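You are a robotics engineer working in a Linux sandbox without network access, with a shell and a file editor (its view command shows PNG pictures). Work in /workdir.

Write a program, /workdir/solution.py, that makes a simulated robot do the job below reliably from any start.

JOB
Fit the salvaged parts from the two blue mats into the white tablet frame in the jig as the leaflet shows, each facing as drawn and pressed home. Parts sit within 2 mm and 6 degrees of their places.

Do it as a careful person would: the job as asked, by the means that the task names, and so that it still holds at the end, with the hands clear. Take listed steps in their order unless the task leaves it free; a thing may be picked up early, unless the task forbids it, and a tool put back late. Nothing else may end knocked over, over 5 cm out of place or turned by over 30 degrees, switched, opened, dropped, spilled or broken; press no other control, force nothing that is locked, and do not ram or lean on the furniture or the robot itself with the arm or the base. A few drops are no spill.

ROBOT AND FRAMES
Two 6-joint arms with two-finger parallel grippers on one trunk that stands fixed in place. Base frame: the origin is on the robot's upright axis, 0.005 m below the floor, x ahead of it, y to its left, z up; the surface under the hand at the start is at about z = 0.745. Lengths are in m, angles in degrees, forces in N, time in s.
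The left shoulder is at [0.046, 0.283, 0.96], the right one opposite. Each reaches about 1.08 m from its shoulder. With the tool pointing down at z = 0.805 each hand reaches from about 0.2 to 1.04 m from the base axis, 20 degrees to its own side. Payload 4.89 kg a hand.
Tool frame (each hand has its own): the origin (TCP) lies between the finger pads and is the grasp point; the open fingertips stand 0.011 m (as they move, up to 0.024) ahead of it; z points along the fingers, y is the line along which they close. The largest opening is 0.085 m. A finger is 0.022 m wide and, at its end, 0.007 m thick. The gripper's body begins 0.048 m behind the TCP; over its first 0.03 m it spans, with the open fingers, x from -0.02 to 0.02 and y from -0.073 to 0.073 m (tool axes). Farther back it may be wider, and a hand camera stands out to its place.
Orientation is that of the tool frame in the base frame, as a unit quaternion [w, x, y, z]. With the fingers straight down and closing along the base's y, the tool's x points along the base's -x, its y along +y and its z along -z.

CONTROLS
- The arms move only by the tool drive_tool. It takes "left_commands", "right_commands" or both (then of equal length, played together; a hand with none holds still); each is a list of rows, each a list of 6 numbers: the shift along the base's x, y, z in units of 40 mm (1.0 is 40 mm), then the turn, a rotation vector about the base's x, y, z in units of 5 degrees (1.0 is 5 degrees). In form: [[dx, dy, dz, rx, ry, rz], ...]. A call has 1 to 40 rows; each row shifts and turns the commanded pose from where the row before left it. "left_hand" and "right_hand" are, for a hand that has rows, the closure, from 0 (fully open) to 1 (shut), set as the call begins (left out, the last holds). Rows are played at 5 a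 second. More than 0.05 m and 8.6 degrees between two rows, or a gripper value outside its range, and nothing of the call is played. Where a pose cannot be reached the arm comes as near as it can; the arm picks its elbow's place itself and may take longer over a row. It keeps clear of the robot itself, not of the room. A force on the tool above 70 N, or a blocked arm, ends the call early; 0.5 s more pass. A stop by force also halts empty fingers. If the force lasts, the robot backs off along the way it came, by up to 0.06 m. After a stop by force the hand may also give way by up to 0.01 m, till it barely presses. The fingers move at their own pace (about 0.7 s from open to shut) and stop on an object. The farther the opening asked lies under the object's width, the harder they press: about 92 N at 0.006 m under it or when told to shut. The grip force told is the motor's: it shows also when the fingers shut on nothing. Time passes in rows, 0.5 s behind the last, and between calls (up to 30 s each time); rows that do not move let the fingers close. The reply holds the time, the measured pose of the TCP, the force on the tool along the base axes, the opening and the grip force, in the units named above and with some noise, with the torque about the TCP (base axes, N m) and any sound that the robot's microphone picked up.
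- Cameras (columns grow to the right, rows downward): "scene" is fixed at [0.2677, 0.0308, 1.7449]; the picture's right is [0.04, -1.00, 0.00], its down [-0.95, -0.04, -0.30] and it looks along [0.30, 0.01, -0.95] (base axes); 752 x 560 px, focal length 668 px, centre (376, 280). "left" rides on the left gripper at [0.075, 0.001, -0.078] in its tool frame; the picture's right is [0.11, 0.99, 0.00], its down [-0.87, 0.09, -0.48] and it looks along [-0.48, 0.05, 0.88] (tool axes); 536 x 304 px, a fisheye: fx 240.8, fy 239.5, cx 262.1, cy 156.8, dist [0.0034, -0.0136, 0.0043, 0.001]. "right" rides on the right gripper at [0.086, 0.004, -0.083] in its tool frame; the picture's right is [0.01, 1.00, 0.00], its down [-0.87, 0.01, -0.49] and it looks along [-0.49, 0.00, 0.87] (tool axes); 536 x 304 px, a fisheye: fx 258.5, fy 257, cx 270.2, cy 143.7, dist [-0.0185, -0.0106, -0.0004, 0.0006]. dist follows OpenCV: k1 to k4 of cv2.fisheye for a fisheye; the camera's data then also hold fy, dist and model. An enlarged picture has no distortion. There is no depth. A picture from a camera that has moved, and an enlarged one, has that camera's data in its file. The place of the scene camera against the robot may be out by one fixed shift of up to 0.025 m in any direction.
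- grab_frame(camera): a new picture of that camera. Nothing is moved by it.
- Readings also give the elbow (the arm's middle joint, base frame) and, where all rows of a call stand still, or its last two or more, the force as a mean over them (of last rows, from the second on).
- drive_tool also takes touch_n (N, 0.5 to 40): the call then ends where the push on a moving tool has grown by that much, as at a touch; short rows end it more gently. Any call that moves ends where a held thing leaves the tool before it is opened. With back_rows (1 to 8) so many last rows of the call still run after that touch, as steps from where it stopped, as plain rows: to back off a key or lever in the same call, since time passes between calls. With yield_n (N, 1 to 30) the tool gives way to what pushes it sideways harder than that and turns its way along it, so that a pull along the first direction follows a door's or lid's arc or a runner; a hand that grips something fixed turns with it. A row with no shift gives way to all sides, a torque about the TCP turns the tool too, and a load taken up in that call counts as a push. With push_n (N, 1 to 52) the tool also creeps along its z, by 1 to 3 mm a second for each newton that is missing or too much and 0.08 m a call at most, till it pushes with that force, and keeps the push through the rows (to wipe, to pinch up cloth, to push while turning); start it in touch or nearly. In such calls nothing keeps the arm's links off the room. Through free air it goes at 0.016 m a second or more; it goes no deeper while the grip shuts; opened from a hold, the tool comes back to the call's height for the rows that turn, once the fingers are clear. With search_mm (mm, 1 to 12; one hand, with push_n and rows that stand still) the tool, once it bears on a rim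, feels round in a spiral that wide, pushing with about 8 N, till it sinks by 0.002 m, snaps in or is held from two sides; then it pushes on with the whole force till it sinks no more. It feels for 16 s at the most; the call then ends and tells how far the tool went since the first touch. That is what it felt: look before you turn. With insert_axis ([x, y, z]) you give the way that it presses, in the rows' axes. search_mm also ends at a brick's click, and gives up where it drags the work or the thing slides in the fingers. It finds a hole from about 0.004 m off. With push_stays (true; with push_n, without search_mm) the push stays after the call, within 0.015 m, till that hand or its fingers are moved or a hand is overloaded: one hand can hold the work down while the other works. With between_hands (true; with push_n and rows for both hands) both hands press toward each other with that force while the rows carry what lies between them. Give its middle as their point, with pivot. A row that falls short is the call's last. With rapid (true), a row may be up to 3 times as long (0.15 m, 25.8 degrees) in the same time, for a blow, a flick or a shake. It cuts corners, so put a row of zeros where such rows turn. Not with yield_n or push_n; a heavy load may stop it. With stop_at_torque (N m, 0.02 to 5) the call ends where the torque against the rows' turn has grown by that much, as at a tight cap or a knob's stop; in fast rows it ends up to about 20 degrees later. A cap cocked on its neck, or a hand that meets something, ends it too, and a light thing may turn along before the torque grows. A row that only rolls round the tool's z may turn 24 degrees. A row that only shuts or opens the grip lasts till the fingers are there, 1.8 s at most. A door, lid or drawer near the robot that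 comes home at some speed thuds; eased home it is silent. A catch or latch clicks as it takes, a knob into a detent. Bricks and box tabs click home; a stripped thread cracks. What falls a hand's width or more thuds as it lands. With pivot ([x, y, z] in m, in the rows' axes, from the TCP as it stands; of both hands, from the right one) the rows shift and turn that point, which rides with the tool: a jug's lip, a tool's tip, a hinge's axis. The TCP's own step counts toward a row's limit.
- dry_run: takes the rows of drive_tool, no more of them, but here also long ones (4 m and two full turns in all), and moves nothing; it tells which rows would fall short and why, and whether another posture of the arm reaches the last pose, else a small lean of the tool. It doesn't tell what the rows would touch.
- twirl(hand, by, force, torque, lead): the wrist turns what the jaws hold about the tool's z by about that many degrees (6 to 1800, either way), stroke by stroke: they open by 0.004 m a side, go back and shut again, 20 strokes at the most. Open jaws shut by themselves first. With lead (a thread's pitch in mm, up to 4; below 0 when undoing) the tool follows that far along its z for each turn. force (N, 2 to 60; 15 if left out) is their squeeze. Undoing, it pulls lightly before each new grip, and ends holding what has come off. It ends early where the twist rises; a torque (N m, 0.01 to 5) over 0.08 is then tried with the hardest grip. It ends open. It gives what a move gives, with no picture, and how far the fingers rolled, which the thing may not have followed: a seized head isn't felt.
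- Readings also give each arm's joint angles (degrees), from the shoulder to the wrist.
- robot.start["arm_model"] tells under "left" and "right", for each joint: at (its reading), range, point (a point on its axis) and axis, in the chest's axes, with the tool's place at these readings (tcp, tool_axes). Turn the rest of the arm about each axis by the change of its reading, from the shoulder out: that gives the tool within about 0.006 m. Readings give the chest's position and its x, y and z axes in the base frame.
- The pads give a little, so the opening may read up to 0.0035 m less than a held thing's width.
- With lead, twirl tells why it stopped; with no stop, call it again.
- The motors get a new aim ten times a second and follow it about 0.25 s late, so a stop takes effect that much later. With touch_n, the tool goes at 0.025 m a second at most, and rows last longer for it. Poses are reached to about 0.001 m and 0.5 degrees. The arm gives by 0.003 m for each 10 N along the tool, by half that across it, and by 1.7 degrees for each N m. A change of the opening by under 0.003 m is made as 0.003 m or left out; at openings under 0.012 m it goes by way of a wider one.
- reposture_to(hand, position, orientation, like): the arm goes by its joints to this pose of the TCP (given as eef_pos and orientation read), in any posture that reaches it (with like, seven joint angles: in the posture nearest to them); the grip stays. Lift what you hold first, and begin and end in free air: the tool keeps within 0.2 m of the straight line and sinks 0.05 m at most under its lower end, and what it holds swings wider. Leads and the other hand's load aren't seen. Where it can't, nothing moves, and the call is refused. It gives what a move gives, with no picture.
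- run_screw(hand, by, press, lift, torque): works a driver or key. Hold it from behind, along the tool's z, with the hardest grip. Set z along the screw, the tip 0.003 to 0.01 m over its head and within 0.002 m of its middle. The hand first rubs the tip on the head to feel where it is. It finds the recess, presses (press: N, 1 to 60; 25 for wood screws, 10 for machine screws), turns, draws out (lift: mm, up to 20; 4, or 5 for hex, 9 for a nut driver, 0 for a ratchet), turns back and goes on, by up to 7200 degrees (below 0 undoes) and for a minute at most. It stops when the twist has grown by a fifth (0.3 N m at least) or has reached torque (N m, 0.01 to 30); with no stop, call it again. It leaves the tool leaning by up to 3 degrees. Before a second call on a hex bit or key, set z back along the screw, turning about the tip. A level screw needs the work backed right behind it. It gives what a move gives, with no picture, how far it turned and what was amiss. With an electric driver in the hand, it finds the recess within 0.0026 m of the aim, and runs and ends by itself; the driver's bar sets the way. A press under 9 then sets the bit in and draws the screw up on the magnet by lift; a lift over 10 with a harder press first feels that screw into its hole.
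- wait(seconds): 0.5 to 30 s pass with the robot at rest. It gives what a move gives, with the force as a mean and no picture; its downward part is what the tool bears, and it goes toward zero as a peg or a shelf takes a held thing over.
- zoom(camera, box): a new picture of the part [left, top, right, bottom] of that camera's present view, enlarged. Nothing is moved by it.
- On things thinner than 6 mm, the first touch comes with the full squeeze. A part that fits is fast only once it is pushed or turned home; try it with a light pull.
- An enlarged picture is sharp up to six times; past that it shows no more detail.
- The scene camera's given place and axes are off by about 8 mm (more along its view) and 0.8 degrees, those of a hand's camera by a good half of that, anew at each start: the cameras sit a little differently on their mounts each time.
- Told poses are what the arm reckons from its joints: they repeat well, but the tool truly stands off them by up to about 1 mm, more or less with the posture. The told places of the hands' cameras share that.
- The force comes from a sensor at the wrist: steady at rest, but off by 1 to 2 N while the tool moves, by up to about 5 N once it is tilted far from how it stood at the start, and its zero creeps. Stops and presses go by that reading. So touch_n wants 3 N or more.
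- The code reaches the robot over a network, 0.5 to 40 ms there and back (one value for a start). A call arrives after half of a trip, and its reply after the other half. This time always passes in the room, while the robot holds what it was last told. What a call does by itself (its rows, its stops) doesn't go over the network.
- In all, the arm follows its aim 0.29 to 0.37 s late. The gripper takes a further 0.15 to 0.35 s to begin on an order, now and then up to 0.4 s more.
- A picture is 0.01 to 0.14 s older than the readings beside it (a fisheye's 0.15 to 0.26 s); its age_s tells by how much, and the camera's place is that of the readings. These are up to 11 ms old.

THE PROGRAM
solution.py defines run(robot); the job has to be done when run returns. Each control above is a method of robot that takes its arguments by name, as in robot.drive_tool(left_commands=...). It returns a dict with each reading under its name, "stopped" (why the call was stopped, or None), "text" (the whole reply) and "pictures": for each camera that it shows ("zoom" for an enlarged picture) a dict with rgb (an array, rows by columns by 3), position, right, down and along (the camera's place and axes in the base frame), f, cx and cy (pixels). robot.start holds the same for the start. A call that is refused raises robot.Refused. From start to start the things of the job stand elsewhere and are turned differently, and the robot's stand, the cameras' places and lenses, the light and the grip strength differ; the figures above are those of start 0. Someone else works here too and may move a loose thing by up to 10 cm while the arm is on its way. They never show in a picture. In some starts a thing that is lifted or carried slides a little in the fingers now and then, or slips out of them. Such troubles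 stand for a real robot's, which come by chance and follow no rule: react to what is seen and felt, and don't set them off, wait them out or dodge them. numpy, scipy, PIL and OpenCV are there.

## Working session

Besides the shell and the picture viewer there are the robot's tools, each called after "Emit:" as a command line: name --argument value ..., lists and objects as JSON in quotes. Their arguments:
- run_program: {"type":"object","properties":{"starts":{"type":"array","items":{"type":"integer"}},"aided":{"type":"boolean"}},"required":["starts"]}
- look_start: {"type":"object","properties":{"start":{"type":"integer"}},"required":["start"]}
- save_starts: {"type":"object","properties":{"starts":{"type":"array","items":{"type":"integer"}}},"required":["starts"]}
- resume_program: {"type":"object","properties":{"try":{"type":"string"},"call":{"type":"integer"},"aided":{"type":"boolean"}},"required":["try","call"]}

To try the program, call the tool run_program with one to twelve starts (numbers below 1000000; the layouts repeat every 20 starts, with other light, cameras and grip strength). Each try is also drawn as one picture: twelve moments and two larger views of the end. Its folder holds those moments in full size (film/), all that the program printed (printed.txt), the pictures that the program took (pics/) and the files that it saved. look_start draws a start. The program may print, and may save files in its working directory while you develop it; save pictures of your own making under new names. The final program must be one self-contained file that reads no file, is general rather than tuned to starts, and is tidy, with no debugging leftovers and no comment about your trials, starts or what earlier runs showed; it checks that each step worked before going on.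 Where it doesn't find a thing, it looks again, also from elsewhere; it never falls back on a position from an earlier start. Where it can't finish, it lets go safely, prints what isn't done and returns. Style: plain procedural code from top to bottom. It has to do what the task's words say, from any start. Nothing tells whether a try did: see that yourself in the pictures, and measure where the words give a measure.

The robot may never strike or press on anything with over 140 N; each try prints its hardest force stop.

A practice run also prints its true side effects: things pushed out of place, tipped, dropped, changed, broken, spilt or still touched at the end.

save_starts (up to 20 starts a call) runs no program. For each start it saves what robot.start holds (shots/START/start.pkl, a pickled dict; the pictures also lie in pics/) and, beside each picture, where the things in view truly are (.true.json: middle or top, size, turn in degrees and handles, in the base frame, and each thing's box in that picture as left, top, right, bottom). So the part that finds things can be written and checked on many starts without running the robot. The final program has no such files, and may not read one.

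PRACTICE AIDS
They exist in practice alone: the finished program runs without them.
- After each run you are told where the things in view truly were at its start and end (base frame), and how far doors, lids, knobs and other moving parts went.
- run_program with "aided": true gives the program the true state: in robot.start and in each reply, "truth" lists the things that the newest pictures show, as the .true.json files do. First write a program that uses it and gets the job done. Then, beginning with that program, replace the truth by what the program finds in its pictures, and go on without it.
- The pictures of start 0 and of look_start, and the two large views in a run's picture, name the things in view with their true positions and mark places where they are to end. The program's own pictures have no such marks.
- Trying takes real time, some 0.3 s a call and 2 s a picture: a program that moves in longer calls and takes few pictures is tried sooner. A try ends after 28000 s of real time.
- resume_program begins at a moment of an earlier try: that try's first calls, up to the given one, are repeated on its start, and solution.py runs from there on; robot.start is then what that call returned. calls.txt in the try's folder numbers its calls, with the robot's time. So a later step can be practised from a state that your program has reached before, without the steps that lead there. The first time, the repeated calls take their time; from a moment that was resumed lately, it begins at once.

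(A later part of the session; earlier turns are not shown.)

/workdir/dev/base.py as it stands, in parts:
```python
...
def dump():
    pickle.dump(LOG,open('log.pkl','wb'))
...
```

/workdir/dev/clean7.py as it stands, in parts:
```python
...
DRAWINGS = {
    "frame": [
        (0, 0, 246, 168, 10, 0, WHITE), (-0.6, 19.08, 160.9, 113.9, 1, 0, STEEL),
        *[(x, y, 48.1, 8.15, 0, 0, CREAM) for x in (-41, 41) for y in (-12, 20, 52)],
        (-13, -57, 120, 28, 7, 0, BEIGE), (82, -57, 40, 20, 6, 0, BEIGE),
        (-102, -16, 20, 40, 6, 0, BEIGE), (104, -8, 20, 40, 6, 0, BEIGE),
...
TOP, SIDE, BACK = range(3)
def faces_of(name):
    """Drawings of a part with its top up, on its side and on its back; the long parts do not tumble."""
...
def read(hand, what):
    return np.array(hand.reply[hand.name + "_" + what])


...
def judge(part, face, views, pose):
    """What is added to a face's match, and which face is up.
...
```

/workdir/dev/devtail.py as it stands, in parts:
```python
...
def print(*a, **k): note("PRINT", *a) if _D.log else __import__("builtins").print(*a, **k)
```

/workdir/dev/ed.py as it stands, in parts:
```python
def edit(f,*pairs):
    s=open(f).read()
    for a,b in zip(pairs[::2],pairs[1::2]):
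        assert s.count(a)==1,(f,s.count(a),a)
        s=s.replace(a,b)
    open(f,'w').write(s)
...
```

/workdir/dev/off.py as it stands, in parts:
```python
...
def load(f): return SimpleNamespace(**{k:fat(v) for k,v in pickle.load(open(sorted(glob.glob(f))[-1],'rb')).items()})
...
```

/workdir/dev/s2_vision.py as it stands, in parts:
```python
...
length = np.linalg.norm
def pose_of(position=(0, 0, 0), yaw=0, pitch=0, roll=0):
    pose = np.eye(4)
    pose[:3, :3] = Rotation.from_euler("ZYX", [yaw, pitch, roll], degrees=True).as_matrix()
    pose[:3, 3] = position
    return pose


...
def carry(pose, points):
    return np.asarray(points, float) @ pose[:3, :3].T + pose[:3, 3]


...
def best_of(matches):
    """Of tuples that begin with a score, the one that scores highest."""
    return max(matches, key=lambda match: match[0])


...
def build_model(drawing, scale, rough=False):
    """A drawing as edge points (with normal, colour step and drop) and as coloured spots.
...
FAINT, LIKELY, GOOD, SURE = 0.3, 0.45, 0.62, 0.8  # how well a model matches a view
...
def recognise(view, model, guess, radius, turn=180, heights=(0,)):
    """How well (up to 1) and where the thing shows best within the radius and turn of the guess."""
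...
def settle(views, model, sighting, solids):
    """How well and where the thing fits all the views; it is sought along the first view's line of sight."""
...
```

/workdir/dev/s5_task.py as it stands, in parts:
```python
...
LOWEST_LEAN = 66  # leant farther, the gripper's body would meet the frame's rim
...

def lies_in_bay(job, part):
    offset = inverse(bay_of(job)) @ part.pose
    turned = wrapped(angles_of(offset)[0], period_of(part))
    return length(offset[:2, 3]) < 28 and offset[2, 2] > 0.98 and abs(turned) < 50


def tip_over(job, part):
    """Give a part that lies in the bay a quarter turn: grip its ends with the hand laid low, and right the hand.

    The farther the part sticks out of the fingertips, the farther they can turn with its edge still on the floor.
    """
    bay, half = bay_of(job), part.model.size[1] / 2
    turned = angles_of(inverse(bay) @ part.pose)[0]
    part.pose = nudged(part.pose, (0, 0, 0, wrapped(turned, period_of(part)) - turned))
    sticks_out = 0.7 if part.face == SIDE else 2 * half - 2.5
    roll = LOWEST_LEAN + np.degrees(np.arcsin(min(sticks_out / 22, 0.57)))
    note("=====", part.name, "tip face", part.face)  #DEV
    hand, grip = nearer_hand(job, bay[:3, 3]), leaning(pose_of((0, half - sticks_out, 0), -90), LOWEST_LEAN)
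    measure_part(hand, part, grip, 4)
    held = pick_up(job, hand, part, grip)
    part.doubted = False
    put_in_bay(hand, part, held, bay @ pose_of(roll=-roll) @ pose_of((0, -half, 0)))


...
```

```bash
cd /workdir/dev; cat x13.py x8.py devtail.py xs.sh sq.sh ed.py show.sh
```

```text
KEY = {"charging board": "teal", "narrow board": "narrow", "square shield can": "square", "long shield can": "long"}
def true_of(job, hand, part, tag, pic=True):
    if pic: look(hand, corners_of(bay_of(job), 25), 600)
    ts = [t for t in _D.truth if KEY.get(part.name, part.name.split()[0]) in t["name"] and "centre" in t]
    if not ts: note("X", tag, "none"); return None
    t = min(ts, key=lambda t: length(np.array(t["centre"]) * 1000 - bay_of(job)[:3, 3]))
    note("X", tag, t["tilt"], np.rint(carry(inverse(bay_of(job)), np.array(t["centre"]) * 1000)))
    return t
def near_find(job, part):
    q, part.pose, part.face = examine(job, part, part.pose[:3, 3], range(3), 14)
    part.model, part.lost = part.faces[part.face], False
    return q
def run(robot):
    heard = SimpleNamespace(snap=False)
    job = SimpleNamespace(hands=[new_hand(robot, name, heard) for name in ("left", "right")], heard=heard, parts=[],
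                          frame_tips=False, troubles=(RuntimeError, robot.Refused))
    take_stock(job)
    global release
    plain = release
    for name in NAMES[int(job.frame[1, 3] > 0)]:
        part = [p for p in job.parts if p.name == name][0]
        hand, grip, _ = choose_grip(job, part, True)
        measure_part(hand, part, grip, 14); higher = 0
        if not topples(part):
            higher = touch_top(hand, part, angles_of(part.pose @ grip)[0]); rise(hand, 10)
        release = plain
        swapped = part.model.size[1] > part.model.size[0]
        put_in_bay(hand, part, pick_up(job, hand, part, grip, higher), nudged(bay_of(job), (0, 0, 0, 90 * swapped)))
        def release(hand):
            true_of(job, hand, part, " down"); plain(hand)
        for k in range(5):
            try:
                part.doubted = True
                q = near_find(job, part)
                true_of(job, hand, part, "%s q %.2f face %d" % (name[:6], q, part.face), False)
                if k == 4: break
                if part.face == TOP: part.face = BACK; part.model = part.faces[BACK]; part.pose = nudged(part.pose, (0, 0, 0, 90 * swapped))
                if lies_in_bay(job, part): tip_over(job, part)
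                else:
                    hand, grip, _ = choose_grip(job, part, False)
                    put_in_bay(hand, part, pick_up(job, hand, part, grip), bay_of(job))
            except RuntimeError as e:
                note("X ERR", e); let_go(hand)
        release = plain
        try:
            hand, grip, _ = choose_grip(job, part, False)
            put_in_bay(hand, part, pick_up(job, hand, part, grip), pose_of(part.home[:3, 3] + (25, 25, -3), angles_of(part.pose)[0]))
        except (RuntimeError, TypeError) as e:
            note("X ERR", e); let_go(hand)
_measure = measure_part
def measure_part(hand, part, grip, radius):
    try: _measure(hand, part, grip, radius)
    except RuntimeError as e: note("X nomeasure")
NAMES = [("flex link", "square shield can", "aerial block", "buzzer motor"), ("narrow board", "charging board", "long shield can")]

_rng = None
DROPS = 1.0
def mishap(hand, part, held, pose, stride):
    global _rng
    if _rng is None: _rng = np.random.default_rng(int(abs(_D.job.frame[0, 3]) * 10) + SEED)
    if stride != 24 or getattr(part, "dropped", False): return
    part.dropped = True
    if _rng.random() > DROPS: return
    a, b = hand_pose(hand), pose @ inverse(held)
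    f = _rng.uniform(0.05, 1.0)
    d = (b - a)[:3, 3]; u = d / length(d)
    mid = pose_of(a[:3, 3] + u * max(f * length(d) - 55, 0), angles_of(a)[0] + f * wrapped(sum(wrist_turn(hand, b)) - sum(wrist_turn(hand, a)), 720))
    move(hand, mid, stride=24)
    drive(hand, [row(u * 20)] * 4, opening_of(hand) + 5)
    note("DROP", f)
    raise RuntimeError("dev drop")
SEED = 1
_fit = fit_part
def fit_part(job, part):
    try: _fit(job, part)
    except (RuntimeError, LookupError) as e:
        note("ERR GAVEUP", traceback.format_exc()); part.snaps = True
def tell(part, tag):
    key = {"charging board": "teal", "narrow board": "narrow", "square shield can": "square", "long shield can": "long"}.get(part.name, part.name.split()[0])
    ts = [t for t in getattr(_D, "truth", []) if key in t["name"] and "centre" in t]
    if not ts: return note(tag, "none")
    t = min(ts, key=lambda t: length(np.array(t["centre"]) * 1000 - part.pose[:3, 3]))
    c = np.array(t["centre"]) * 1000
    note(tag, "tilt", t["tilt"], "face", part.face, "at", np.rint(carry(inverse(_D.job.frame), c)), "err", carry(part.pose, (0, 0, part.model.height / 2)) - c)
_find = find
def find(job, part, places):
    _find(job, part, places); tell(part, "TRUE")


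# ---- dev only
import pickle, time, traceback
np.set_printoptions(precision=2, suppress=True, linewidth=220)
_D = SimpleNamespace(log=None, n=0, t=0.0, k=0, all=[])
def _f(a):
    if isinstance(a, np.ndarray) and a.shape == (4, 4):
        return "<%.2f %.2f %.2f | %.2f %.2f %.2f>" % (*a[:3, 3], *angles_of(a))
    if isinstance(a, (float, np.floating)):
        return "%.3f" % a
    if isinstance(a, (list, tuple)):
        return "[" + " ".join(_f(x) for x in a) + "]"
    return str(a)
def note(*a):
    s = "%d %.0f " % (_D.n, _D.t) + " ".join(_f(x) for x in a)
    if _D.log is None: print(s)
    else: _D.log.write(s + "\n"); _D.log.flush()
def keep(tag, **k):
    if _D.log is None: return
    def slim(v):
        if isinstance(v, SimpleNamespace) and hasattr(v, "image"):
            return SimpleNamespace(lens={**v.lens, "rgb": cv2.imencode(".png", np.clip(np.rint(v.lens["rgb"]), 0, 255).astype(np.uint8))[1]}, camera=v.camera, blockers=v.blockers,
                                   gain=v.image.mean(axis=(0, 1)) / v.lens["rgb"].mean(axis=(0, 1)))
        if isinstance(v, list): return [slim(x) for x in v]
        return v
    pickle.dump({a: slim(v) for a, v in k.items()}, open("k%04d_%s.pkl" % (_D.n, tag.replace(" ", "_")), "wb"))
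class _R:
    def __init__(s, r): s.r = r; s.start = r.start; s.Refused = r.Refused
    def __getattr__(s, name):
        def call(**k):
            _D.n += 1
            if _D.n > globals().get('LIMIT', 2200): raise OSError('dev call limit')
            r = getattr(s.r, name)(**k)
            _D.t = r.get("time", _D.t)
            if name in ("zoom", "grab_frame"): _D.truth = r.get("truth") or []; _D.all = (_D.all + _D.truth)[-300:]
            if name in ("drive_tool", "wait"):
                o = {a: v for a, v in k.items() if "commands" not in a}
                for h in ("left", "right"):
                    if h + "_commands" in k:
                        extra = [l for l in r["text"].split("\n") if l and not l.startswith(("left_", "right_", "time", "chest", "left joints", "right joints"))]
                        note("   .", h[0], len(k[h + "_commands"]), {a: round(v, 2) if isinstance(v, float) else v for a, v in o.items()} or "", np.array(r[h + "_eef_pos"]) * 1000, np.array(r[h + "_force"]),
                             "w %.1f g %.0f" % (r[h + "_gripper_width"] * 1000, r[h + "_grasp_force"]), " / ".join(extra)[:400])
            return r
        return call
_run = run
def run(robot):
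    _D.log = open("log.txt", "w"); t = time.time()
    try: _run(_R(robot))
    except Exception: note(traceback.format_exc()); print(traceback.format_exc()[-600:])
    note("real", time.time() - t, "cpu", time.process_time())

if "mischief" not in globals():
    def mischief(part, seat): return seat
if "mishap" not in globals():
    def mishap(*a): pass

def print(*a, **k): note("PRINT", *a) if _D.log else __import__("builtins").print(*a, **k)
#!/bin/bash
for d in "$@"; do grep -E "^[0-9]+ [0-9]+ (X|grip)|Error" /workdir/runs/$d/log.txt | awk '{ if ($3=="grip") printf " g%.0f",$5; else if ($4=="down"||$4=="nomeasure"||$4=="ERR") {$1="";$2="";$3=""; printf " |%s",$0} else {$2="";$3="";printf "\n%s",$0}}' | sed -e 's/  */ /g' -e 's/\. / /g' -e 's/\.\]/]/g'; done
#!/bin/bash
# only the unusual lines
python3 /workdir/dev/sm.py "$@" | grep -Ev '^ *[0-9]+ [a-z]+ +[lr] g[0-9./]* (h0[^ ]* )?L-?[0-9.]* (P4[0-9] )?(.snap P[-0-9]*|P[0-9]* flat-?0.[0-9]) $' | sed -e 's/real .*//'
def edit(f,*pairs):
    s=open(f).read()
    for a,b in zip(pairs[::2],pairs[1::2]):
        assert s.count(a)==1,(f,s.count(a),a)
        s=s.replace(a,b)
    open(f,'w').write(s)
def swap(f,name,new):
    import re
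    s=open(f).read()
    m=re.search(r'^def %s\(.*?(?=^\n\n(?:def |# ---|[A-Z])|\Z)'%name,s,re.S|re.M); assert m,name
    open(f,'w').write(s[:m.start()]+new.strip('\n')+'\n'+s[m.end():] if new else s[:m.start()]+s[m.end()+2:])
#!/bin/bash
awk -v a=$2 -v b=$3 '$1>=a && $1<=b' /workdir/runs/$1/log.txt | sed -e 's/(.* hand): the force on the tool changed by as much as was asked.*/TOUCH/' -e 's/  */ /g' -e "s/'//g" | cut -c1-${4:-200}
```

```bash
cd /workdir/dev; cat off.py; ls -lt *.py | head -20; grep -l cases.pkl *.py; ls /workdir/runs | tr '\n' ' '; df -h /workdir | tail -1
```

```text
import os,glob,pickle,time,sys
exec(open('/workdir/dev/s1_models.py').read()+open('/workdir/dev/s2_vision.py').read()+open('/workdir/dev/s3_robot.py').read()+''.join(open(f).read() for f in sorted(glob.glob('/workdir/dev/s[4-9]_*.py')))+'\ndef run(r):pass\n'+open('/workdir/dev/devtail.py').read())
from viz import mont
from tr import truth
NM=['battery','battery','speaker','speaker','main board','charging board','long shield can','square shield can','flex link','headphone jack','aerial block','camera module','buzzer motor','narrow board','side key']
def fat(v):
    if isinstance(v,SimpleNamespace) and hasattr(v,'gain') and hasattr(v,'lens'):
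        v.lens['rgb']=cv2.imdecode(v.lens['rgb'],1);v.image=cv2.GaussianBlur((v.lens['rgb']*v.gain).astype(np.float32),(0,0),0.6)
    if isinstance(v,list): return [fat(x) for x in v]
    return v
def load(f): return SimpleNamespace(**{k:fat(v) for k,v in pickle.load(open(sorted(glob.glob(f))[-1],'rb')).items()})
def ortho(view,pose,hx,hy,res,h=0):
    X,Y=np.meshgrid(np.arange(-hx,hx,res)+res/2,np.arange(hy,-hy,-res)-res/2)
    return colours_at(view,carry(pose,np.dstack([X,Y,X*0+h])))
def overlay(view,things,centre=None,half=30,size=300):
    im=np.clip(view.image,0,255).astype(np.uint8)
    c=things[0][1][:3,3] if centre is None else centre
    p=to_pixels(view.lens,view.camera,c);r=half/pixel_size(view,c);k=size/2/r
    A=np.array([[k,0,size/2-k*p[0]],[0,k,size/2-k*p[1]]])
    im=cv2.warpAffine(im,A,(size,size),flags=cv2.INTER_CUBIC)
    for (m,pose),col in zip(things,[(255,0,0),(0,255,0),(255,255,0),(255,0,255)]*9):
        for q in to_pixels(view.lens,view.camera,carry(pose,m.points[clean_edges(view,m,pose)[0]][::2]))@A[:,:2].T+A[:,2]:
            if 0<=q[0]<size-1 and 0<=q[1]<size-1: im[int(round(q[1])),int(round(q[0]))]=col
    return im
-rw-r--r-- 1 agent agent   575 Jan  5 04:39 a.py
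-rw-r--r-- 1 agent agent  3020 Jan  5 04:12 x13.py
-rw-r--r-- 1 agent agent 25738 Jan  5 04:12 s5_task.py
-rw-r--r-- 1 agent agent   845 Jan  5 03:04 pv.py
-rw-r--r-- 1 agent agent 69131 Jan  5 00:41 clean7.py
-rw-r--r-- 1 agent agent 18770 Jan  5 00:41 s2_vision.py
-rw-r--r-- 1 agent agent 15198 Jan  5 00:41 s4_survey.py
-rw-r--r-- 1 agent agent  7703 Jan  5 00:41 s3_robot.py
-rw-r--r-- 1 agent agent  1504 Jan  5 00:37 fv.py
-rw-r--r-- 1 agent agent  3043 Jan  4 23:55 sm.py
-rw-r--r-- 1 agent agent   302 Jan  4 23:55 a2.py
-rw-r--r-- 1 agent agent  1982 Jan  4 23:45 x12.py
-rw-r--r-- 1 agent agent   942 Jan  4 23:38 ps.py
-rw-r--r-- 1 agent agent  2712 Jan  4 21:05 b1.py
-rw-r--r-- 1 agent agent  2582 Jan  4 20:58 b3.py
-rw-r--r-- 1 agent agent  2444 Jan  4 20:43 b2.py
-rw-r--r-- 1 agent agent  1196 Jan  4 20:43 b2a.py
-rw-r--r-- 1 agent agent  1586 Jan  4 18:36 x8.py
-rw-r--r-- 1 agent agent   483 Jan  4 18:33 x11.py
-rw-r--r-- 1 agent agent  2678 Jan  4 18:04 x10.py
b2.py
b2a.py
002_start1 003_start12 004_start0 005_start0 006_start0 007_start0 008_start0 008_start12 009_start0 009_start12 010_start1 010_start14 010_start16 010_start19 010_start2 010_start3 010_start4 010_start5 010_start6 010_start7 011_start0 011_start3 012_start21 012_start25 012_start28 012_start32 013_start11 013_start22 013_start34 013_start9 014_start9 015_start9 016_start9 017_start40 017_start42 017_start43 017_start46 017_start47 018_start47 019_start40 020_start46 021_start14 021_start3 021_start9 022_start100 022_start102 022_start105 022_start108 022_start111 023_start120 023_start122 023_start123 023_start124 023_start126 023_start127 023_start130 023_start133 023_start135 023_start138 024_start124 025_start124 025_start127 025_start133 025_start141 025_start155 026_start127 026_start141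 026_start155 027_start155 028_start127 028_start141 028_start151 028_start154 028_start155 029_start201 029_start207 029_start208 029_start210 029_start211 029_start213 029_start215 029_start217 029_start218 029_start219 030_start228 031_start221 031_start227 031_start230 031_start231 031_start232 031_start233 031_start235 031_start237 031_start238 031_start239 032_start242 032_start247 032_start249 032_start252 032_start254 032_start259 032_start262 032_start267 032_start274 032_start279 033_start12 033_start14 033_start19 033_start8 034_start239 034_start242 034_start252 034_start272 034_start282 034_start287 034_start294 034_start299 035_start300 035_start301 035_start303 035_start304 035_start305 035_start306 035_start309 035_start312 035_start316 035_start319 036_start301 036_start304 037_start304 038_start304 038_start316 039_start304 039_start316 /dev/vda        252G   18G   64G  22% /
```

```bash
cd /workdir/dev; cat s1_models.py s2_vision.py
```

```text
"""Fit the salvaged parts from the two blue mats into the tablet frame, in the leaflet's order.

Lengths are in mm and angles in degrees. A pose is a 4 x 4 matrix into the base frame.
"""
import itertools
from types import SimpleNamespace

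import cv2
import numpy as np
from scipy.optimize import least_squares
from scipy.spatial.transform import Rotation

# ---------------------------------------------------------------- what the things look like

WHITE, BEIGE, STEEL, SILVER = (200, 200, 196), (165, 163, 142), (128, 130, 134), (175, 175, 170)
GREY, DARK, BLACK = (125, 122, 120), (62, 62, 64), (45, 45, 47)
GOLD, BRASS, YELLOW, ORANGE = (195, 155, 70), (130, 105, 52), (205, 155, 45), (175, 98, 58)
RED, GREEN, TEAL, NAVY, LENS = (115, 40, 38), (55, 110, 62), (45, 105, 112), (45, 72, 100), (25, 30, 65)
CREAM, IVORY, GILT = (185, 183, 162), (175, 173, 165), (190, 150, 70)
SHINY = (SILVER, GILT)


def mirrored(x, y, dx, dy, *rest):
    """The same patch at x +- dx and y +- dy."""
    return [(x + a, y + b, *rest) for a in {-dx, dx} for b in {-dy, dy}]


# A drawing lists patches (x, y, width, length, corner radius, height, colour) in painting order,
# the outline first, facing as in the leaflet's view from above. The true size is measured.
DRAWINGS = {
    "frame": [
        (0, 0, 246, 168, 10, 0, WHITE), (-0.6, 19.08, 160.9, 113.9, 1, 0, STEEL),
        *[(x, y, 48.1, 8.15, 0, 0, CREAM) for x in (-41, 41) for y in (-12, 20, 52)],
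        (-13, -57, 120, 28, 7, 0, BEIGE), (82, -57, 40, 20, 6, 0, BEIGE),
        (-102, -16, 20, 40, 6, 0, BEIGE), (104, -8, 20, 40, 6, 0, BEIGE),
        (-103, -61, 16, 9.6, 4, 0, BEIGE), (-93, 30, 12, 24, 4.5, 0, BEIGE),
        (-99, 66, 11, 11, 4, 0, BEIGE), (96, 68, 26, 10, 4, 0, BEIGE), (104, 38, 13, 13, 4.5, 0, BEIGE),
        (88.86, -35.9, 7.65, 7.65, 1, 0, DARK), (-114.56, 17.93, 2.6, 11.95, 0, 0, DARK),
        (-112.04, -43.9, 5.65, 3.68, 0, 0, DARK)],
    "main board": [
        (0, 0, 120, 28, 1, 1.6, GREEN), (33.25, 2.6, 11.8, 5.7, 0, 2.4, SILVER),
        (27, -5.5, 12.2, 5.7, 0, 2.4, SILVER), (39.1, -6.6, 5, 4.3, 0, 2.4, SILVER),
        *mirrored(-38, 0, 11.9, 7.9, 5.4, 5.4, 0, 3.8, WHITE),
        *mirrored(0, 0, 7.9, 7.9, 5.4, 5.4, 0, 3.8, WHITE),
        *mirrored(51, 0, 3.7, 5.7, 3.8, 3.8, 0, 3.8, WHITE),
        (-38, 0, 26.8, 18.8, 0, 2.8, GOLD), (-38, 0, 25.2, 17.2, 0, 2.8, DARK),
        (0, 0, 18.8, 18.8, 0, 2.8, GOLD), (0, 0, 17.2, 17.2, 0, 2.8, DARK), (51, 0, 8, 12, 0, 2.8, WHITE)],
    "charging board": [
        (0, 0, 40, 20, 1, 1.6, TEAL),
        *[(x, y, size, size, size / 2, 1.6, colour) for size, colour in ((3.6, GOLD), (1.7, BLACK))
          for x, y in ((12.4, 7.3), (-12.4, 7.3), (-12.4, -7.3))],
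        (-0.8, -3.1, 10.2, 4.9, 0, 2.5, DARK), (8.5, -6.6, 8.4, 6.6, 1, 2.5, SILVER), (-12, 0, 8, 12, 0, 2.8, WHITE)],
    "long shield can": [(0, 0, 26, 18, 1, 2.6, SILVER)],
    "square shield can": [(0, 0, 18, 18, 1, 2.6, SILVER)],
    "flex link": [
        (0, 0, 40, 9, 0, 2.4, ORANGE), *mirrored(0, 0, 16, 0, 8, 12, 0, 2.9, ORANGE),
        *mirrored(0, 0, 16, 0, 6.1, 10.1, 0, 3, SILVER)],
    "headphone jack": [
        (0, 0, 16, 9.5, 0.5, 5.25, IVORY), (-6.4, 0, 2.8, 8.4, 0, 5.3, BLACK),
        *[(x, 0, 1.5, 8, 0, 5.3, GILT) for x in (-2, 2, 5.5)]],
    "side key": [(0, 0, 4.2, 21, 1.2, 5.4, GREY)],
    "camera module": [(0, 0, 10.6, 10.6, 0.3, 4.9, SILVER), (0, 0, 8.8, 8.8, 4.4, 6, BLACK),
                      (0, 0, 4.4, 4.4, 2.2, 6.2, LENS)],
    "aerial block": [
        (0, 0, 12, 24, 1, 3.6, BRASS), (-3.5, 0.5, 2.1, 20, 0, 3.6, GILT), (0, 0, 2.1, 21, 0, 3.6, GILT),
        (3.5, -0.5, 2.1, 20, 0, 3.6, GILT), (-1.75, 9.5, 5.6, 2, 0, 3.6, GILT), (1.75, -9.5, 5.6, 2, 0, 3.6, GILT)],
    "buzzer motor": [(0, 0, 13, 13, 1.5, 3.6, RED), (0, 0, 10, 10, 5, 5.25, SILVER)],
    "narrow board": [
        (0, 0, 26, 10, 1, 1.5, NAVY), (-2.7, -1.2, 9.6, 4.4, 0, 2.4, SILVER),
        (-3.65, 3, 1.4, 2.3, 0, 1.9, GOLD), (8, 0, 6, 6, 0, 2.65, WHITE)],
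    "speaker": [
        (0, 0, 20, 40, 2, 5, BLACK), *mirrored(0, 0, 4, 16, 3.1, 3.1, 0, 5, GOLD),
        (0, 0, 13.1, 24, 4, 5, GREY), (0, 0, 10.6, 21.1, 3, 5, DARK)],
    "battery": [
        (0, 0, 56, 100, 2, 4, WHITE), (0, 5, 46, 70, 1, 4, DARK), (0, -45, 56, 10, 0, 4, YELLOW),
        *mirrored(0, -45.5, 12, 0, 6, 5, 0, 4, (225, 195, 110))],
}

TOP, SIDE, BACK = range(3)


def faces_of(name):
    """Drawings of a part with its top up, on its side and on its back; the long parts do not tumble."""
    drawing = DRAWINGS[name]
    _, _, width, depth, _, body, colour = drawing[0]
    short, long = sorted((width, depth))
    height = max(patch[5] for patch in drawing)
    if long > 60:
        return [drawing]
    if name == "flex link":
        return [drawing, mirrored(0, 0, 16, 0, 8, 3, 0, 12, ORANGE), drawing[:3]]
    if name.endswith("board"):
        body, colour = 2.4, BLACK
    return [drawing, [(0, 0, long, body, 0, short, colour)], [(0, 0, long, short, 1, height, colour)]]
# ---------------------------------------------------------------- geometry

inverse = np.linalg.inv
length = np.linalg.norm


def pose_of(position=(0, 0, 0), yaw=0, pitch=0, roll=0):
    pose = np.eye(4)
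    pose[:3, :3] = Rotation.from_euler("ZYX", [yaw, pitch, roll], degrees=True).as_matrix()
    pose[:3, 3] = position
    return pose


def nudged(pose, change):
    """The pose shifted and turned in its own axes by (x, y, z, yaw, pitch, roll)."""
    return pose @ pose_of(change[:3], *change[3:6])


def angles_of(pose):
    return Rotation.from_matrix(pose[:3, :3]).as_euler("ZYX", degrees=True)


def raised(pose, height):
    return pose_of((0, 0, height)) @ pose


def level(pose, height=0):
    return pose_of(pose[:3, 3] + (0, 0, height), angles_of(pose)[0])


def turn_between(pose, other):
    return Rotation.from_matrix(other[:3, :3] @ pose[:3, :3].T).as_rotvec(degrees=True)


def carry(pose, points):
    return np.asarray(points, float) @ pose[:3, :3].T + pose[:3, 3]


def corners_of(pose, half):
    """The corners of a rectangle at this pose, given half of its sides."""
    return carry(pose, np.c_[np.array([(-1, -1), (1, -1), (1, 1), (-1, 1)]) * half, np.zeros(4)])


def around(model, pose, margin=0):
    """The corners of a thing's outline, widened by the margin."""
    return corners_of(pose, model.size / 2 + margin)


def covers(pose, half, points):
    """Which points lie over or under a rectangle at this pose."""
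    return (np.abs(carry(inverse(pose), points)[..., :2]) <= half).all(axis=-1)


def wrapped(angle, period=360):
    return (angle + period / 2) % period - period / 2


def best_of(matches):
    """Of tuples that begin with a score, the one that scores highest."""
    return max(matches, key=lambda match: match[0])


def tip_reach(opening):
    """How far the fingertips stand ahead of the TCP: they swing on links."""
    return np.sqrt(57.15 ** 2 - (opening / 2 - 6) ** 2) - 33.15


def outside_by(patch, points):
    """Signed distance of the points from a patch's border."""
    x, y, width, depth, radius = patch[:5]
    gap = np.abs(points[..., :2] - (x, y)) - (width / 2 - radius, depth / 2 - radius)
    return length(np.maximum(gap, 0), axis=-1) + np.minimum(gap.max(axis=-1), 0) - radius


def patch_at(shapes, points):
    """Index of the patch that shows at each point, -1 for none."""
    index = np.full(len(points), -1)
    for i, shape in enumerate(shapes):
        index[outside_by(shape, points) < 0] = i
    return index


def border_of(shape, spacing):
    """Points on a patch's border, and the outward normals there."""
    x, y, width, depth, radius, height = shape
    if np.isclose(2 * radius, width):
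        turn = np.linspace(0, 2 * np.pi, int(np.pi * width / spacing) + 4, endpoint=False)
        normals = np.c_[np.cos(turn), np.sin(turn), 0 * turn]
        return (x, y, height) + radius * normals, normals
    points, normals = [], []
    for nx, ny in ((1, 0), (-1, 0), (0, 1), (0, -1)):
        half = max((depth if nx else width) / 2 - max(radius, 0.5), 0)
        count = int(2 * half / spacing) + 1
        for along in ((np.arange(count) + 0.5) / count * 2 - 1) * half:
            points.append((x + nx * width / 2 + ny * along, y + ny * depth / 2 + nx * along, height))
            normals.append((nx, ny, 0))
    return np.array(points), np.array(normals, float)


def build_model(drawing, scale, rough=False):
    """A drawing as edge points (with normal, colour step and drop) and as coloured spots.

    A rough model also counts edges that run into the foot of their side face.
    """
    shapes = np.array([patch[:6] for patch in drawing], float) * scale
    colours = np.array([patch[6] for patch in drawing], float)
    shiny = np.array([patch[6] in SHINY for patch in drawing])
    size = 2 * (np.abs(shapes[:, :2]) + shapes[:, 2:4] / 2).max(axis=0)
    spacing = np.clip(size.max() / 70, 0.4, 1.5)
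    edges = []
    for i, shape in enumerate(shapes):
        points, normals = border_of(shape, spacing)
        inner, outer = patch_at(shapes, points - 0.1 * normals), patch_at(shapes, points + 0.3 * normals)
        drop = shape[5] - np.where(outer < 0, 0, shapes[outer, 5])
        step = np.where(outer[:, None] < 0, 0, colours[i] - colours[outer])
        keep = (inner == i) & (outer < i) & (drop >= 0) & np.where(outer < 0, drop > 0, step.any(axis=1))
        step /= np.maximum(length(step, axis=1, keepdims=True), 1)
        step[shiny[i] | shiny[outer]] = 0
        edges.append(np.c_[points, normals, step, drop][keep])
    feet = edges[0] * (1, 1, 0, 1, 1, 1, 0, 0, 0, -1)
    edges = np.vstack(edges + [feet])
    spots = np.array(list(itertools.product(np.linspace(-0.46, 0.46, 24), repeat=2))) * size
    owner = patch_at(shapes, spots)
    spots, owner = np.c_[spots, shapes[owner, 5]][owner >= 0], owner[owner >= 0]
    sides = np.rint(np.arctan2(edges[:, 4], edges[:, 3]) / (np.pi / 2)).astype(int) % 4
    return SimpleNamespace(size=size, height=shapes[:, 5].max(), body=shapes[0, 5], spacing=spacing, rough=rough,
                           points=edges[:, :3], normals=edges[:, 3:6], steps=edges[:, 6:9], drops=edges[:, 9],
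                           sides=sides, spots=spots, colours=colours[owner])


# ---------------------------------------------------------------- seeing

FAINT, LIKELY, GOOD, SURE = 0.3, 0.45, 0.62, 0.8  # how well a model matches a view


def to_pixels(lens, camera, points):
    local = carry(inverse(camera), points)
    flat = local[..., :2] / np.maximum(local[..., 2:], 1e-3)
    if lens.get("model") == "fisheye":
        radius = np.maximum(length(flat, axis=-1, keepdims=True), 1e-9)
        angle = np.arctan(radius)
        flat = flat / radius * angle * np.polyval([*lens["dist"][::-1], 1], angle ** 2)
    return flat * (lens["f"], lens.get("fy", lens["f"])) + (lens["cx"] - 0.5, lens["cy"] - 0.5)


def colours_at(view, points):
    """The picture's colours at a two-dimensional array of points."""
    pixels = to_pixels(view.lens, view.camera, points).astype(np.float32)
    return cv2.remap(view.image, pixels, None, cv2.INTER_LINEAR, borderMode=cv2.BORDER_REPLICATE)


def pixel_size(view, point):
    return length(point - view.camera[:3, 3]) / view.lens["f"]


def in_sight(view, points):
    """Which points are in the picture and not behind one of the view's blocking boxes."""
    pixels = to_pixels(view.lens, view.camera, points)
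    seen = ((pixels > 3) & (pixels < np.array(view.image.shape[1::-1]) - 4)).all(axis=-1)
    for pose, low, high in view.blockers:
        eye = carry(inverse(pose), view.camera[:3, 3])
        ray = carry(inverse(pose), points) - eye + 1e-9
        a, b = (np.array(low) - eye) / ray, (np.array(high) - eye) / ray
        enter, leave = np.minimum(a, b).max(axis=-1), np.maximum(a, b).min(axis=-1)
        seen &= (enter > leave) | (enter > 1) | (leave < 0)
    return seen


def gripper_boxes(tool, opening):
    """The fingers and the body as boxes in the hand's upright axes."""
    tip, inner = -tip_reach(opening), opening / 2
    boxes = [(tool, (-22, -inner - 45, tip + 40), (22, -inner + 2, 120)),
             (tool, (-22, inner - 2, tip + 40), (22, inner + 45, 120)), (tool, (-38, -45, 45), (38, 45, 150))]
    for side in (-1, 1):
        boxes.append((tool, (-11.5, side * (inner + 0.3), tip), (11.5, side * (inner + 9), tip + 42)))
        boxes.append((tool, (-9, side * (inner + 7), tip + 1), (9, side * (inner + 20), tip + 42)))
    return boxes


def along_sight(view, pose, height):
    """The pose shifted along the view's line of sight till it is so much higher."""
    ray = (pose - view.camera)[:3, 3]
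    return pose_of(ray * height / ray[2]) @ pose


def without(view, things, headroom=0.5):
    """The view with what lies behind these (model, pose) pairs counted as hidden."""
    boxes = [(pose, (*(-model.size / 2 - 1.5), -2), (*(model.size / 2 + 1.5), model.body + headroom))
             for model, pose in things]
    return SimpleNamespace(**{**vars(view), "blockers": view.blockers + boxes})


def clean_edges(view, model, pose):
    """The edge points that show clearly, and the room round each up to the other edge of its side face."""
    to_eye = carry(inverse(pose), view.camera[:3, 3]) - model.points
    face = np.abs(model.drops) * (to_eye * model.normals).sum(axis=1) / to_eye[:, 2]
    clear = (face > 1) | ((face < 0.25) | model.rough) & (model.drops >= 0)
    index = np.flatnonzero(in_sight(view, carry(pose, model.points)) & clear)
    return index, np.where(face > 1, face / 2, np.inf)[index]


def measure_edges(view, model, pose, span):
    """Seek each edge within the span: the indices found, where they are, and the indices sought."""
    index, room = clean_edges(view, model, pose)
    if not len(index):
        return index, np.zeros((0, 3)), index
    points, normals, steps = model.points[index], model.normals[index], model.steps[index]
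    pixel = pixel_size(view, pose[:3, 3])
    count = max(int(2 * span / pixel), 4)
    offsets = np.arange(-count, count + 1) * pixel / 2
    lines = points[:, None] + offsets[:, None] * normals[:, None]
    sideways = np.cross(normals, (0, 0, model.spacing))[:, None]
    profile = np.mean([colours_at(view, carry(pose, lines + k * sideways)) for k in np.linspace(-0.5, 0.5, 5)], axis=0)
    slope = cv2.Sobel(cv2.GaussianBlur(profile, (7, 1), 1.2), -1, 1, 0, ksize=1)
    slope /= profile.mean(axis=(1, 2), keepdims=True) + 30
    strength = np.where(steps.any(axis=1)[:, None], -(slope * steps[:, None]).sum(axis=2), length(slope, axis=2))
    before, middle, after = strength[:, :-2], strength[:, 1:-1], strength[:, 2:]
    peaks = np.where((middle > before) & (middle >= after) & (middle > 0.025), middle, 0)
    away = offsets[1:-1] / np.minimum(room, offsets[-1])[:, None]
    peaks *= np.exp(-away ** 2) * (np.abs(away) < 1)
    best = peaks.argmax(axis=1)
    at = np.arange(len(index)), best
    bend = np.minimum(before[at] - 2 * middle[at] + after[at], -1e-9)
    offset = offsets[best + 1] + pixel / 4 * (before[at] - after[at]) / bend
    found = peaks[at] > 0
    return index[found], carry(pose, points + offset[:, None] * normals)[found], index


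def edge_errors(model, pose, eye, index, seen, scale=1.0):
    """How far the lines of sight through the seen points pass from the model's edges."""
    back = inverse(pose)
    eye = carry(back, eye)
    rays, points = carry(back, seen) - eye, model.points[index] * scale
    hits = eye + rays * ((points[:, 2] - eye[2]) / rays[:, 2])[:, None]
    return ((hits - points) * model.normals[index]).sum(axis=1)


def softened(errors, width):
    """Errors for a least-squares fit in which those beyond the width hardly count."""
    return np.sign(errors) * np.sqrt(np.log1p((errors / width) ** 2))


def fit_pose(views, model, guess, freedom, spans=(1.5, 0.8, 0.5)):
    """Fit the model's edges to the views. Freedom tells how far each of the six values may be out.

    Returns the pose and the share of the edges that were seen where it has them; all four sides count alike.
    """
    freedom, change = np.array(freedom, float), np.zeros(6)
    for span in spans:
        found = [(view.camera[:3, 3], *measure_edges(view, model, nudged(guess, change * freedom), span))
                 for view in views]
        if sum(len(index) for _, index, _, _ in found) < 12:
            return guess, 0.0

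        def errors(change):
            pose = nudged(guess, change * freedom)
            return np.concatenate([edge_errors(model, pose, eye, index, seen) for eye, index, seen, _ in found])

        change = least_squares(lambda c: np.r_[0.4 * softened(errors(c), span / 4), c], change,
                               x_scale="jac", ftol=1e-4).x
    near = max(0.25, 0.7 * max(pixel_size(view, guess[:3, 3]) for view in views))
    hits = model.sides[np.concatenate([index for _, index, _, _ in found])][np.abs(errors(change)) < near]
    sought = model.sides[np.concatenate([index for *_, index in found])]
    weights = 1 / (np.bincount(sought) + 2)
    return nudged(guess, change * freedom), weights[hits].sum() / weights[sought].sum()


def colour_error(view, model, pose):
    """How unlike the drawing's colours those at this pose are; brightness counts little."""
    spots = carry(pose, model.spots)
    seen = in_sight(view, spots)
    if seen.mean() < 0.3:
        return np.inf
    ratio = np.log((colours_at(view, spots[None, seen])[0] + 25) / (model.colours[seen] + 25))
    light = ratio.mean(axis=1)
    tint = length(ratio - light[:, None], axis=1).mean()
    tint += 4 * max(tint - 0.12 - np.log(model.colours + 25).std(axis=1).mean(), 0)
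    return tint + 0.3 * np.abs(light - np.median(light)).mean() + 0.5 * max(abs(np.median(light)) - 0.35, 0)


def ground_grid(centre, half, cell):
    """A level rectangle of points round the centre; rows run along y, columns along x."""
    x, y = np.meshgrid(*(np.arange(-count, count + 1) * cell for count in np.ones(2) * half // cell))
    return np.dstack([x, y, 0 * x]) + centre


def edge_features(view, grid, cell):
    """For each cell the direction of the brightness step, and the line of any colour step."""
    shrink = cell / pixel_size(view, grid.mean(axis=(0, 1)))
    smooth = SimpleNamespace(**{**vars(view), "image": cv2.GaussianBlur(view.image, (0, 0), 0.4 * shrink)})
    image = np.log(colours_at(smooth, grid) + 30)
    gx, gy = cv2.Sobel(image, -1, 1, 0) / 8, cv2.Sobel(image, -1, 0, 1) / 8
    power = (gx ** 2 + gy ** 2).mean(axis=2)
    power = (power + cv2.GaussianBlur(power, (0, 0), 1.5)) / 2 + 0.025 ** 2
    features = np.dstack([gx.mean(axis=2) / np.sqrt(power), gy.mean(axis=2) / np.sqrt(power),
                          (gx ** 2 - gy ** 2).mean(axis=2) / power, (2 * gx * gy).mean(axis=2) / power])
    return (features * in_sight(view, grid)[..., None]).astype(np.float32)


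def candidates(view, model, guess, radius, turn=180, count=4):
    """The poses within the radius (one, or one for each axis) and the turn of the guess whose edges match best."""
    plane, tilt, reach = level(guess), angles_of(guess)[1:], length(model.size) / 2
    eye = carry(inverse(plane), view.camera[:3, 3])
    cell = max(np.clip(reach / 45, 0.35, 2.5), 0.8 * pixel_size(view, plane[:3, 3]), np.max(radius) / 280)
    half = int((reach + model.height) / cell) + 2
    grid = ground_grid(0, radius + (half + 1) * cell, cell)
    features = edge_features(view, carry(plane, grid), cell)
    sign = np.where(np.abs(model.steps.sum(axis=1)) > 1.5, -np.sign(model.steps.sum(axis=1)), 0)
    best, best_yaw, upper = -np.inf, 0, model.drops >= 0
    for yaw in np.linspace(-turn, turn, 2 * int(np.radians(turn) * reach / cell / 2.5) + 3):
        pose = pose_of(0, yaw, *tilt)
        rays = carry(pose, model.points) - eye
        cells = (eye - rays * eye[2] / rays[:, 2:]) / cell + half
        columns, rows = np.clip(np.rint(cells[:, :2]).astype(int), 0, 2 * half).T
        nx, ny, _ = pose[:3, :3] @ model.normals.T
        template = np.zeros((2 * half + 1, 2 * half + 1, 4), np.float32)
        wanted = np.c_[sign * nx, sign * ny, (sign == 0) * (nx ** 2 - ny ** 2), (sign == 0) * 2 * nx * ny]
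        np.add.at(template, (rows[upper], columns[upper]), wanted[upper])
        score = cv2.matchTemplate(features, template, cv2.TM_CCORR) / upper.sum()
        best_yaw, best = np.where(score > best, yaw, best_yaw), np.maximum(score, best)
    places, poses = grid[half:-half, half:-half] * (1 - model.points[upper, 2].mean() / eye[2]), []
    for _ in range(count):
        at = np.unravel_index(best.argmax(), best.shape)
        if best[at] > 0.15:
            poses.append(plane @ pose_of(places[at], best_yaw[at], *tilt))
        best[length(places - places[at], axis=2) < max(0.3 * model.size.min(), 2)] = 0
    return poses


def recognise(view, model, guess, radius, turn=180, heights=(0,)):
    """How well (up to 1) and where the thing shows best within the radius and turn of the guess."""
    best = 0.0, guess
    for height in heights:
        poses = candidates(view, model, raised(guess, height), radius, turn)
        if turn == 180:
            poses += [nudged(pose, (0, 0, 0, 180)) for pose in poses]
        for pose in poses:
            pose, share = fit_pose([view], model, pose, (3, 3, 2, 5, 1, 1))
            quality = share - 0.5 * colour_error(view, model, pose)
            if quality > best[0]:
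                best = quality, pose
        if best[0] > SURE:
            break
    return best


def triangulate(views, poses, model):
    """The first of the poses, shifted to where the lines of sight to the thing's top cross."""
    top = (0, 0, model.points[model.drops >= 0, 2].mean())
    points = [carry(pose, top) for pose in poses]
    rays = [point - view.camera[:3, 3] for view, point in zip(views, points)]
    across = [np.eye(3) - np.outer(ray, ray) / (ray @ ray) for ray in rays]
    crossing = np.linalg.solve(sum(across), sum(matrix @ point for matrix, point in zip(across, points)))
    return pose_of(crossing - points[0]) @ poses[0]


def sunk_by(model, pose, solids):
    """How deep the thing at this pose would stick in the solids, which are (model, pose) pairs."""
    underside, depth = carry(pose, model.spots * (1, 1, 0)), 0
    for solid, place in solids:
        under_top = solid.body - carry(inverse(place), underside)[:, 2]
        depth = np.maximum(depth, under_top * covers(place, solid.size / 2, underside))
    return np.median(depth)


def settle(views, model, sighting, solids):
    """How well and where the thing fits all the views; it is sought along the first view's line of sight."""
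    wide, matches = 1.5 + model.size.max() / 25, []
    for height in range(-8, 17, 4):
        pose, share = fit_pose(views, model, along_sight(views[0], sighting, height), (3, 3, 6, 5, 15, 15),
                               (wide, wide, wide / 2, 1, 0.5))
        colour = np.median([colour_error(view, model, pose) for view in views])
        matches.append((share - 0.5 * colour - 0.12 * np.clip(sunk_by(model, pose, solids) - 1, 0, 3), pose))
    quality, pose = best_of(matches)
    if np.ptp(around(model, pose)[:, 2]) < 2.8:
        pose = level(nudged(pose, (0, 0, model.height)), -model.height)
    return quality, pose


def dimple_contrast(view, model, pose):
    """How strongly small spots stand out from the grain on the thing's upper face."""
    grid = ground_grid((0, 0, model.height), 0.37 * model.size.min(), 0.15)
    image = cv2.GaussianBlur(np.log(colours_at(view, carry(pose, grid)).mean(axis=2) + 25), (0, 0), 2.5)
    xx, yy, xy = (cv2.Sobel(image, -1, *order)[6:-6, 6:-6] for order in ((2, 0), (0, 2), (1, 1)))
    roundness = np.abs(xx + yy) - np.hypot(xx - yy, 2 * xy)
    return roundness.max() / (np.median(np.abs(xx + yy)) + 0.001)
```

```bash
cd /workdir/dev; cat b2a.py b2.py; ls /workdir/runs/*/k*examine* | wc -l; ls /workdir/runs/*/k*examine* | sed -e 's/.*runs.//' -e 's/_start.*examine//' | sort | uniq -c | awk '{printf "%s:%s ",$2,$1}' | sed -e 's/.pkl//g' | cut -c1-2500
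```

```text
# collect examine cases
exec(open('/workdir/dev/off.py').read())
KEY={"charging board": "teal", "narrow board": "narrow", "square shield can": "square", "long shield can": "long","side key":"side key","main board":"main board","camera module":"camera module"}
C=[];seen=[]
for f in sorted(glob.glob('../runs/023_*/k*three*')+glob.glob('../runs/02[568]_*/k*examine*')):
    d=pickle.load(open(f,'rb')); name=f.split('three_' if 'three' in f else 'examine_')[1][:-4].replace('_',' ')
    ts=[d['truth']] if 'truth' in d else [t for t in d.get('all',[]) if KEY.get(name,name.split()[0]) in t['name'] and 'centre' in t]
    size=max(DRAWINGS[name][0][2:4]); r=d.get('radius',8+size/3)
    ts=[t for t in ts if np.abs(1000*np.array(t['centre'][:2])-d['place'][:2]).max()<r]
    run=f.split('/')[2]; t=ts[0] if ts else None
    key=(run,name,t and t['tilt']//8); p=1000*np.array(t['centre'][:2]) if t else d['place'][:2]
    if any(k==key and length(p-q)<(6 if t else 15) for k,q in seen): continue
    seen.append((key,p)); C.append((f,name,t,r))
pickle.dump(C,open('cases.pkl','wb'))
import collections
print(collections.Counter('ghost' if t is None else int((t['tilt']+5)//10*10) for _,_,t,_ in C))
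exec(open('/workdir/dev/off.py').read())
from multiprocessing import Pool
C=pickle.load(open('cases.pkl','rb'))
def kind(t): return 'ghost' if t is None else 'top' if t['tilt']<8 else 'back' if t['tilt']>172 else 'side' if 75<t['tilt']<105 else 'tilt' if t['tilt']>11 else 'top'
SEL=[c for k,st in (('tilt',1),('side',1),('back',3),('top',9),('ghost',2)) for c in [c for c in C if kind(c[2])==k][::st]]
SEL+=[c for c in C if '028_start127/k0799' in c[0] or '028_start127/k0612' in c[0]]
def stats(views,model,pose):
    out=np.zeros((4,2)); near=max(0.25,0.7*max(pixel_size(v,pose[:3,3]) for v in views))
    g=np.rint(np.arctan2(model.normals[:,1],model.normals[:,0])/(np.pi/2)).astype(int)%4
    for v in views:
        sought=clean_edges(v,model,pose)[0]; idx,seen,_=measure_edges(v,model,pose,0.5)
        ok=idx[np.abs(edge_errors(model,pose,v.camera[:3,3],idx,seen))<near]
        out[:,0]+=np.bincount(g[ok],minlength=4); out[:,1]+=np.bincount(g[sought],minlength=4)
    return out
def one(c):
    cv2.setNumThreads(1); f,name,t,r=c; d=load(f); t0=time.time()
    for v in d.views:
        v.blockers=[(p,lo,(hi[0],hi[1],2.1) if lo[2]==-2 and hi[0]>50 and hi[1]<20 else hi) for p,lo,hi in v.blockers]
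    faces=[build_model(dr,d.scale,i!=TOP) for i,dr in enumerate(faces_of(name))]; res=[]
    for face,m in enumerate(faces):
        q,p=recognise(d.views[0],m,pose_of(d.place),r,heights=(0,5,-5)); wide=1.5+m.size.max()/25; M=[]
        def go(tag,g):
            pose,share=fit_pose(d.views,m,g,(3,3,6,5,15,15),(wide,wide,wide/2,1,0.5)); ce=0.5*np.median([colour_error(v,m,pose) for v in d.views])
            M.append((share-ce,pose,tag,ce,stats(d.views,m,pose)))
        for h in range(-8,17,4): go('h',along_sight(d.views[0],p,h))
        b=best_of(M)
        if 0.3<b[0]<0.85:
            go('again',b[1])
            if face!=SIDE:
                for a in ((15,0),(-15,0),(0,15),(0,-15)): go('tilt',nudged(nudged(b[1],(0,0,m.height,0,*a)),(0,0,-m.height)))
        dim=np.mean([dimple_contrast(v,m,best_of(M)[1]) for v in d.views]) if name.endswith('can') and face!=SIDE else 0
        res.append((q,p,M,dim))
    return c,res,d.frame,d.scale,d.views[0].blockers,time.time()-t0
if __name__=='__main__':
    print(len(SEL),flush=True); R=[]
    for x in Pool(2).imap(one,SEL):
        R.append(x)
        if len(R)%10==0 or len(R)==len(SEL): pickle.dump(R,open('/tmp/R2.pkl','wb')); print(len(R),round(x[-1]),end='; ',flush=True)
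2875
022_aerial_block:113 022_battery:223 022_buzzer_motor:132 022_camera_module:76 022_charging_board:41 022_flex_link:83 022_headphone_jack:203 022_long_shield_can:245 022_main_board:32 022_narrow_board:134 022_side_key:114 022_speaker:169 022_square_shield_can:180 023_aerial_block:2 023_camera_module:2 023_headphone_jack:2 025_aerial_block:13 025_battery:13 025_buzzer_motor:16 025_camera_module:13 025_charging_board:7 025_flex_link:19 025_headphone_jack:22 025_long_shield_can:10 025_main_board:12 025_narrow_board:45 025_side_key:86 025_speaker:40 025_square_shield_can:69 026_battery:3 026_narrow_board:15 026_square_shield_can:14 028_aerial_block:7 028_battery:36 028_buzzer_motor:15 028_camera_module:14 028_charging_board:11 028_flex_link:20 028_headphone_jack:43 028_long_shield_can:126 028_main_board:7 028_narrow_board:7 028_side_key:67 028_speaker:16 028_square_shield_can:26 029_battery:10 029_flex_link:1 030_battery:1 031_aerial_block:2 031_battery:14 031_camera_module:1 031_charging_board:1 031_flex_link:8 031_headphone_jack:2 031_long_shield_can:1 031_main_board:10 031_side_key:8 031_speaker:6 032_battery:14 032_buzzer_motor:1 032_camera_module:26 032_charging_board:2 032_flex_link:5 032_headphone_jack:15 032_long_shield_can:3 032_main_board:1 032_narrow_board:1 032_side_key:8 032_speaker:1 032_square_shield_can:1 034_aerial_block:3 034_battery:12 034_buzzer_motor:1 034_flex_link:1 034_long_shield_can:3 034_narrow_board:14 034_speaker:1 034_square_shield_can:5 036_aerial_block:2 036_battery:2 036_buzzer_motor:14 036_camera_module:1 036_headphone_jack:3 036_narrow_board:19 036_speaker:1 037_battery:1 037_narrow_board:8 037_side_key:17 038_aerial_block:6 038_battery:2 038_camera_module:6 038_flex_link:6 038_headphone_jack:6 038_narrow_board:6 038_side_key:6 038_square_shield_can:6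 039_aerial_block:5 039_battery:2 039_buzzer_motor:5 039_charging_board:5 039_flex_link:5 039_long_shield_can:5 039_narrow_board:5 039_square_shield_can:5 
```

```bash
cd /workdir/dev; mkdir -p old8a; cp s[1-5]_*.py old8a/; cat > a.py <<'E'
exec(open('/workdir/dev/ed.py').read())
edit('s5_task.py',
'''    sticks_out = 0.7 if part.face == SIDE else 2 * half - 2.5
    roll = LOWEST_LEAN + np.degrees(np.arcsin(min(sticks_out / 22, 0.57)))
''','''    sticks_out = 0.7 if part.face == SIDE else min(2 * half - 2.5, 12.5)
    roll = LOWEST_LEAN + np.degrees(np.arcsin(sticks_out / 22))
''',
'''def lies_in_bay(job, part):
''','''def lies_in_bay(job, part):
    """Whether the part lies square in the bay; leant low in another direction, the arm would meet the table."""
''','abs(turned) < 50','abs(turned) < 5')
E
python3 a.py
cat > b4.py <<'E'
exec(open('/workdir/dev/off.py').read())
from multiprocessing import Pool
KEY={"charging board": "teal", "narrow board": "narrow", "square shield can": "square", "long shield can": "long","side key":"side key","main board":"main board","camera module":"camera module"}
C=pickle.load(open('cases.pkl','rb')); seen=[]
for f in sorted(glob.glob('../runs/03[6-9]_*/k*examine*')):
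    d=pickle.load(open(f,'rb')); name=f.split('examine_')[1][:-4].replace('_',' ')
    ts=[t for t in d.get('all',[]) if KEY.get(name,name.split()[0]) in t['name'] and 'centre' in t]
    r=d['radius']; ts=[t for t in ts if np.abs(1000*np.array(t['centre'][:2])-d['place'][:2]).max()<r]
    if not d.get('all'): continue
    run=f.split('/')[2]; t=ts[0] if ts else None
    key=(run,name,t and t['tilt']//8); p=1000*np.array(t['centre'][:2]) if t else d['place'][:2]
    if any(k==key and length(p-q)<(4 if t else 15) for k,q in seen): continue
    seen.append((key,p)); C.append((f,name,t,r))
def kind(t): return 'ghost' if t is None else 'top' if t['tilt']<8 else 'back' if t['tilt']>172 else 'side' if 75<t['tilt']<105 else 'tilt' if t['tilt']>11 else 'top'
SEL=[c for k,st in (('tilt',1),('side',1),('back',3),('top',6),('ghost',2)) for i,c in enumerate([c for c in C if kind(c[2])==k]) if i%st==0 or c[1]=='side key' and k!='ghost']
def one(c):
    cv2.setNumThreads(1); f,name,t,r=c; d=load(f); t0=time.time()
    faces=[build_model(dr,d.scale,i!=TOP) for i,dr in enumerate(faces_of(name))]; res=[]
    solids=[(SimpleNamespace(size=np.inf,body=-14),d.frame),(build_model(DRAWINGS['frame'],d.scale),d.frame)]
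    part=SimpleNamespace(name=name,faces=faces,doubted=False)
    for k,v in enumerate(d.views):
        for face,m in enumerate(faces):
            q0,p=recognise(v,m,pose_of(d.place),r,heights=(0,5,-5))
            if k and q0<FAINT: continue
            q,pose=settle(d.views[k:]+d.views[:k],m,p,solids); b,u=judge(part,face,d.views,pose)
            res.append((q+b,k,q0,u,pose,None if t is None else length((carry(pose,(0,0,m.height/2))-1000*np.array(t['centre']))[:2])))
        if best_of(res)[0]>0.95: break
    return c,res,time.time()-t0
if __name__=='__main__':
    import collections; print(collections.Counter(kind(c[2]) for c in SEL),flush=True); R=[]
    for x in Pool(2).imap(one,SEL):
        R.append(x)
        if len(R)%10==0 or len(R)==len(SEL): pickle.dump(R,open('/tmp/R4.pkl','wb')); print(len(R),round(x[-1]),end='; ',flush=True)
E
OMP_NUM_THREADS=1 OPENBLAS_NUM_THREADS=1 timeout 570 python3 b4.py
```

```text
Counter({'top': 61, 'tilt': 55, 'side': 53, 'ghost': 51, 'back': 32})
10 7; 20 9; 30 19; 40 34; 50 4; 60 15; 70 16; 
```

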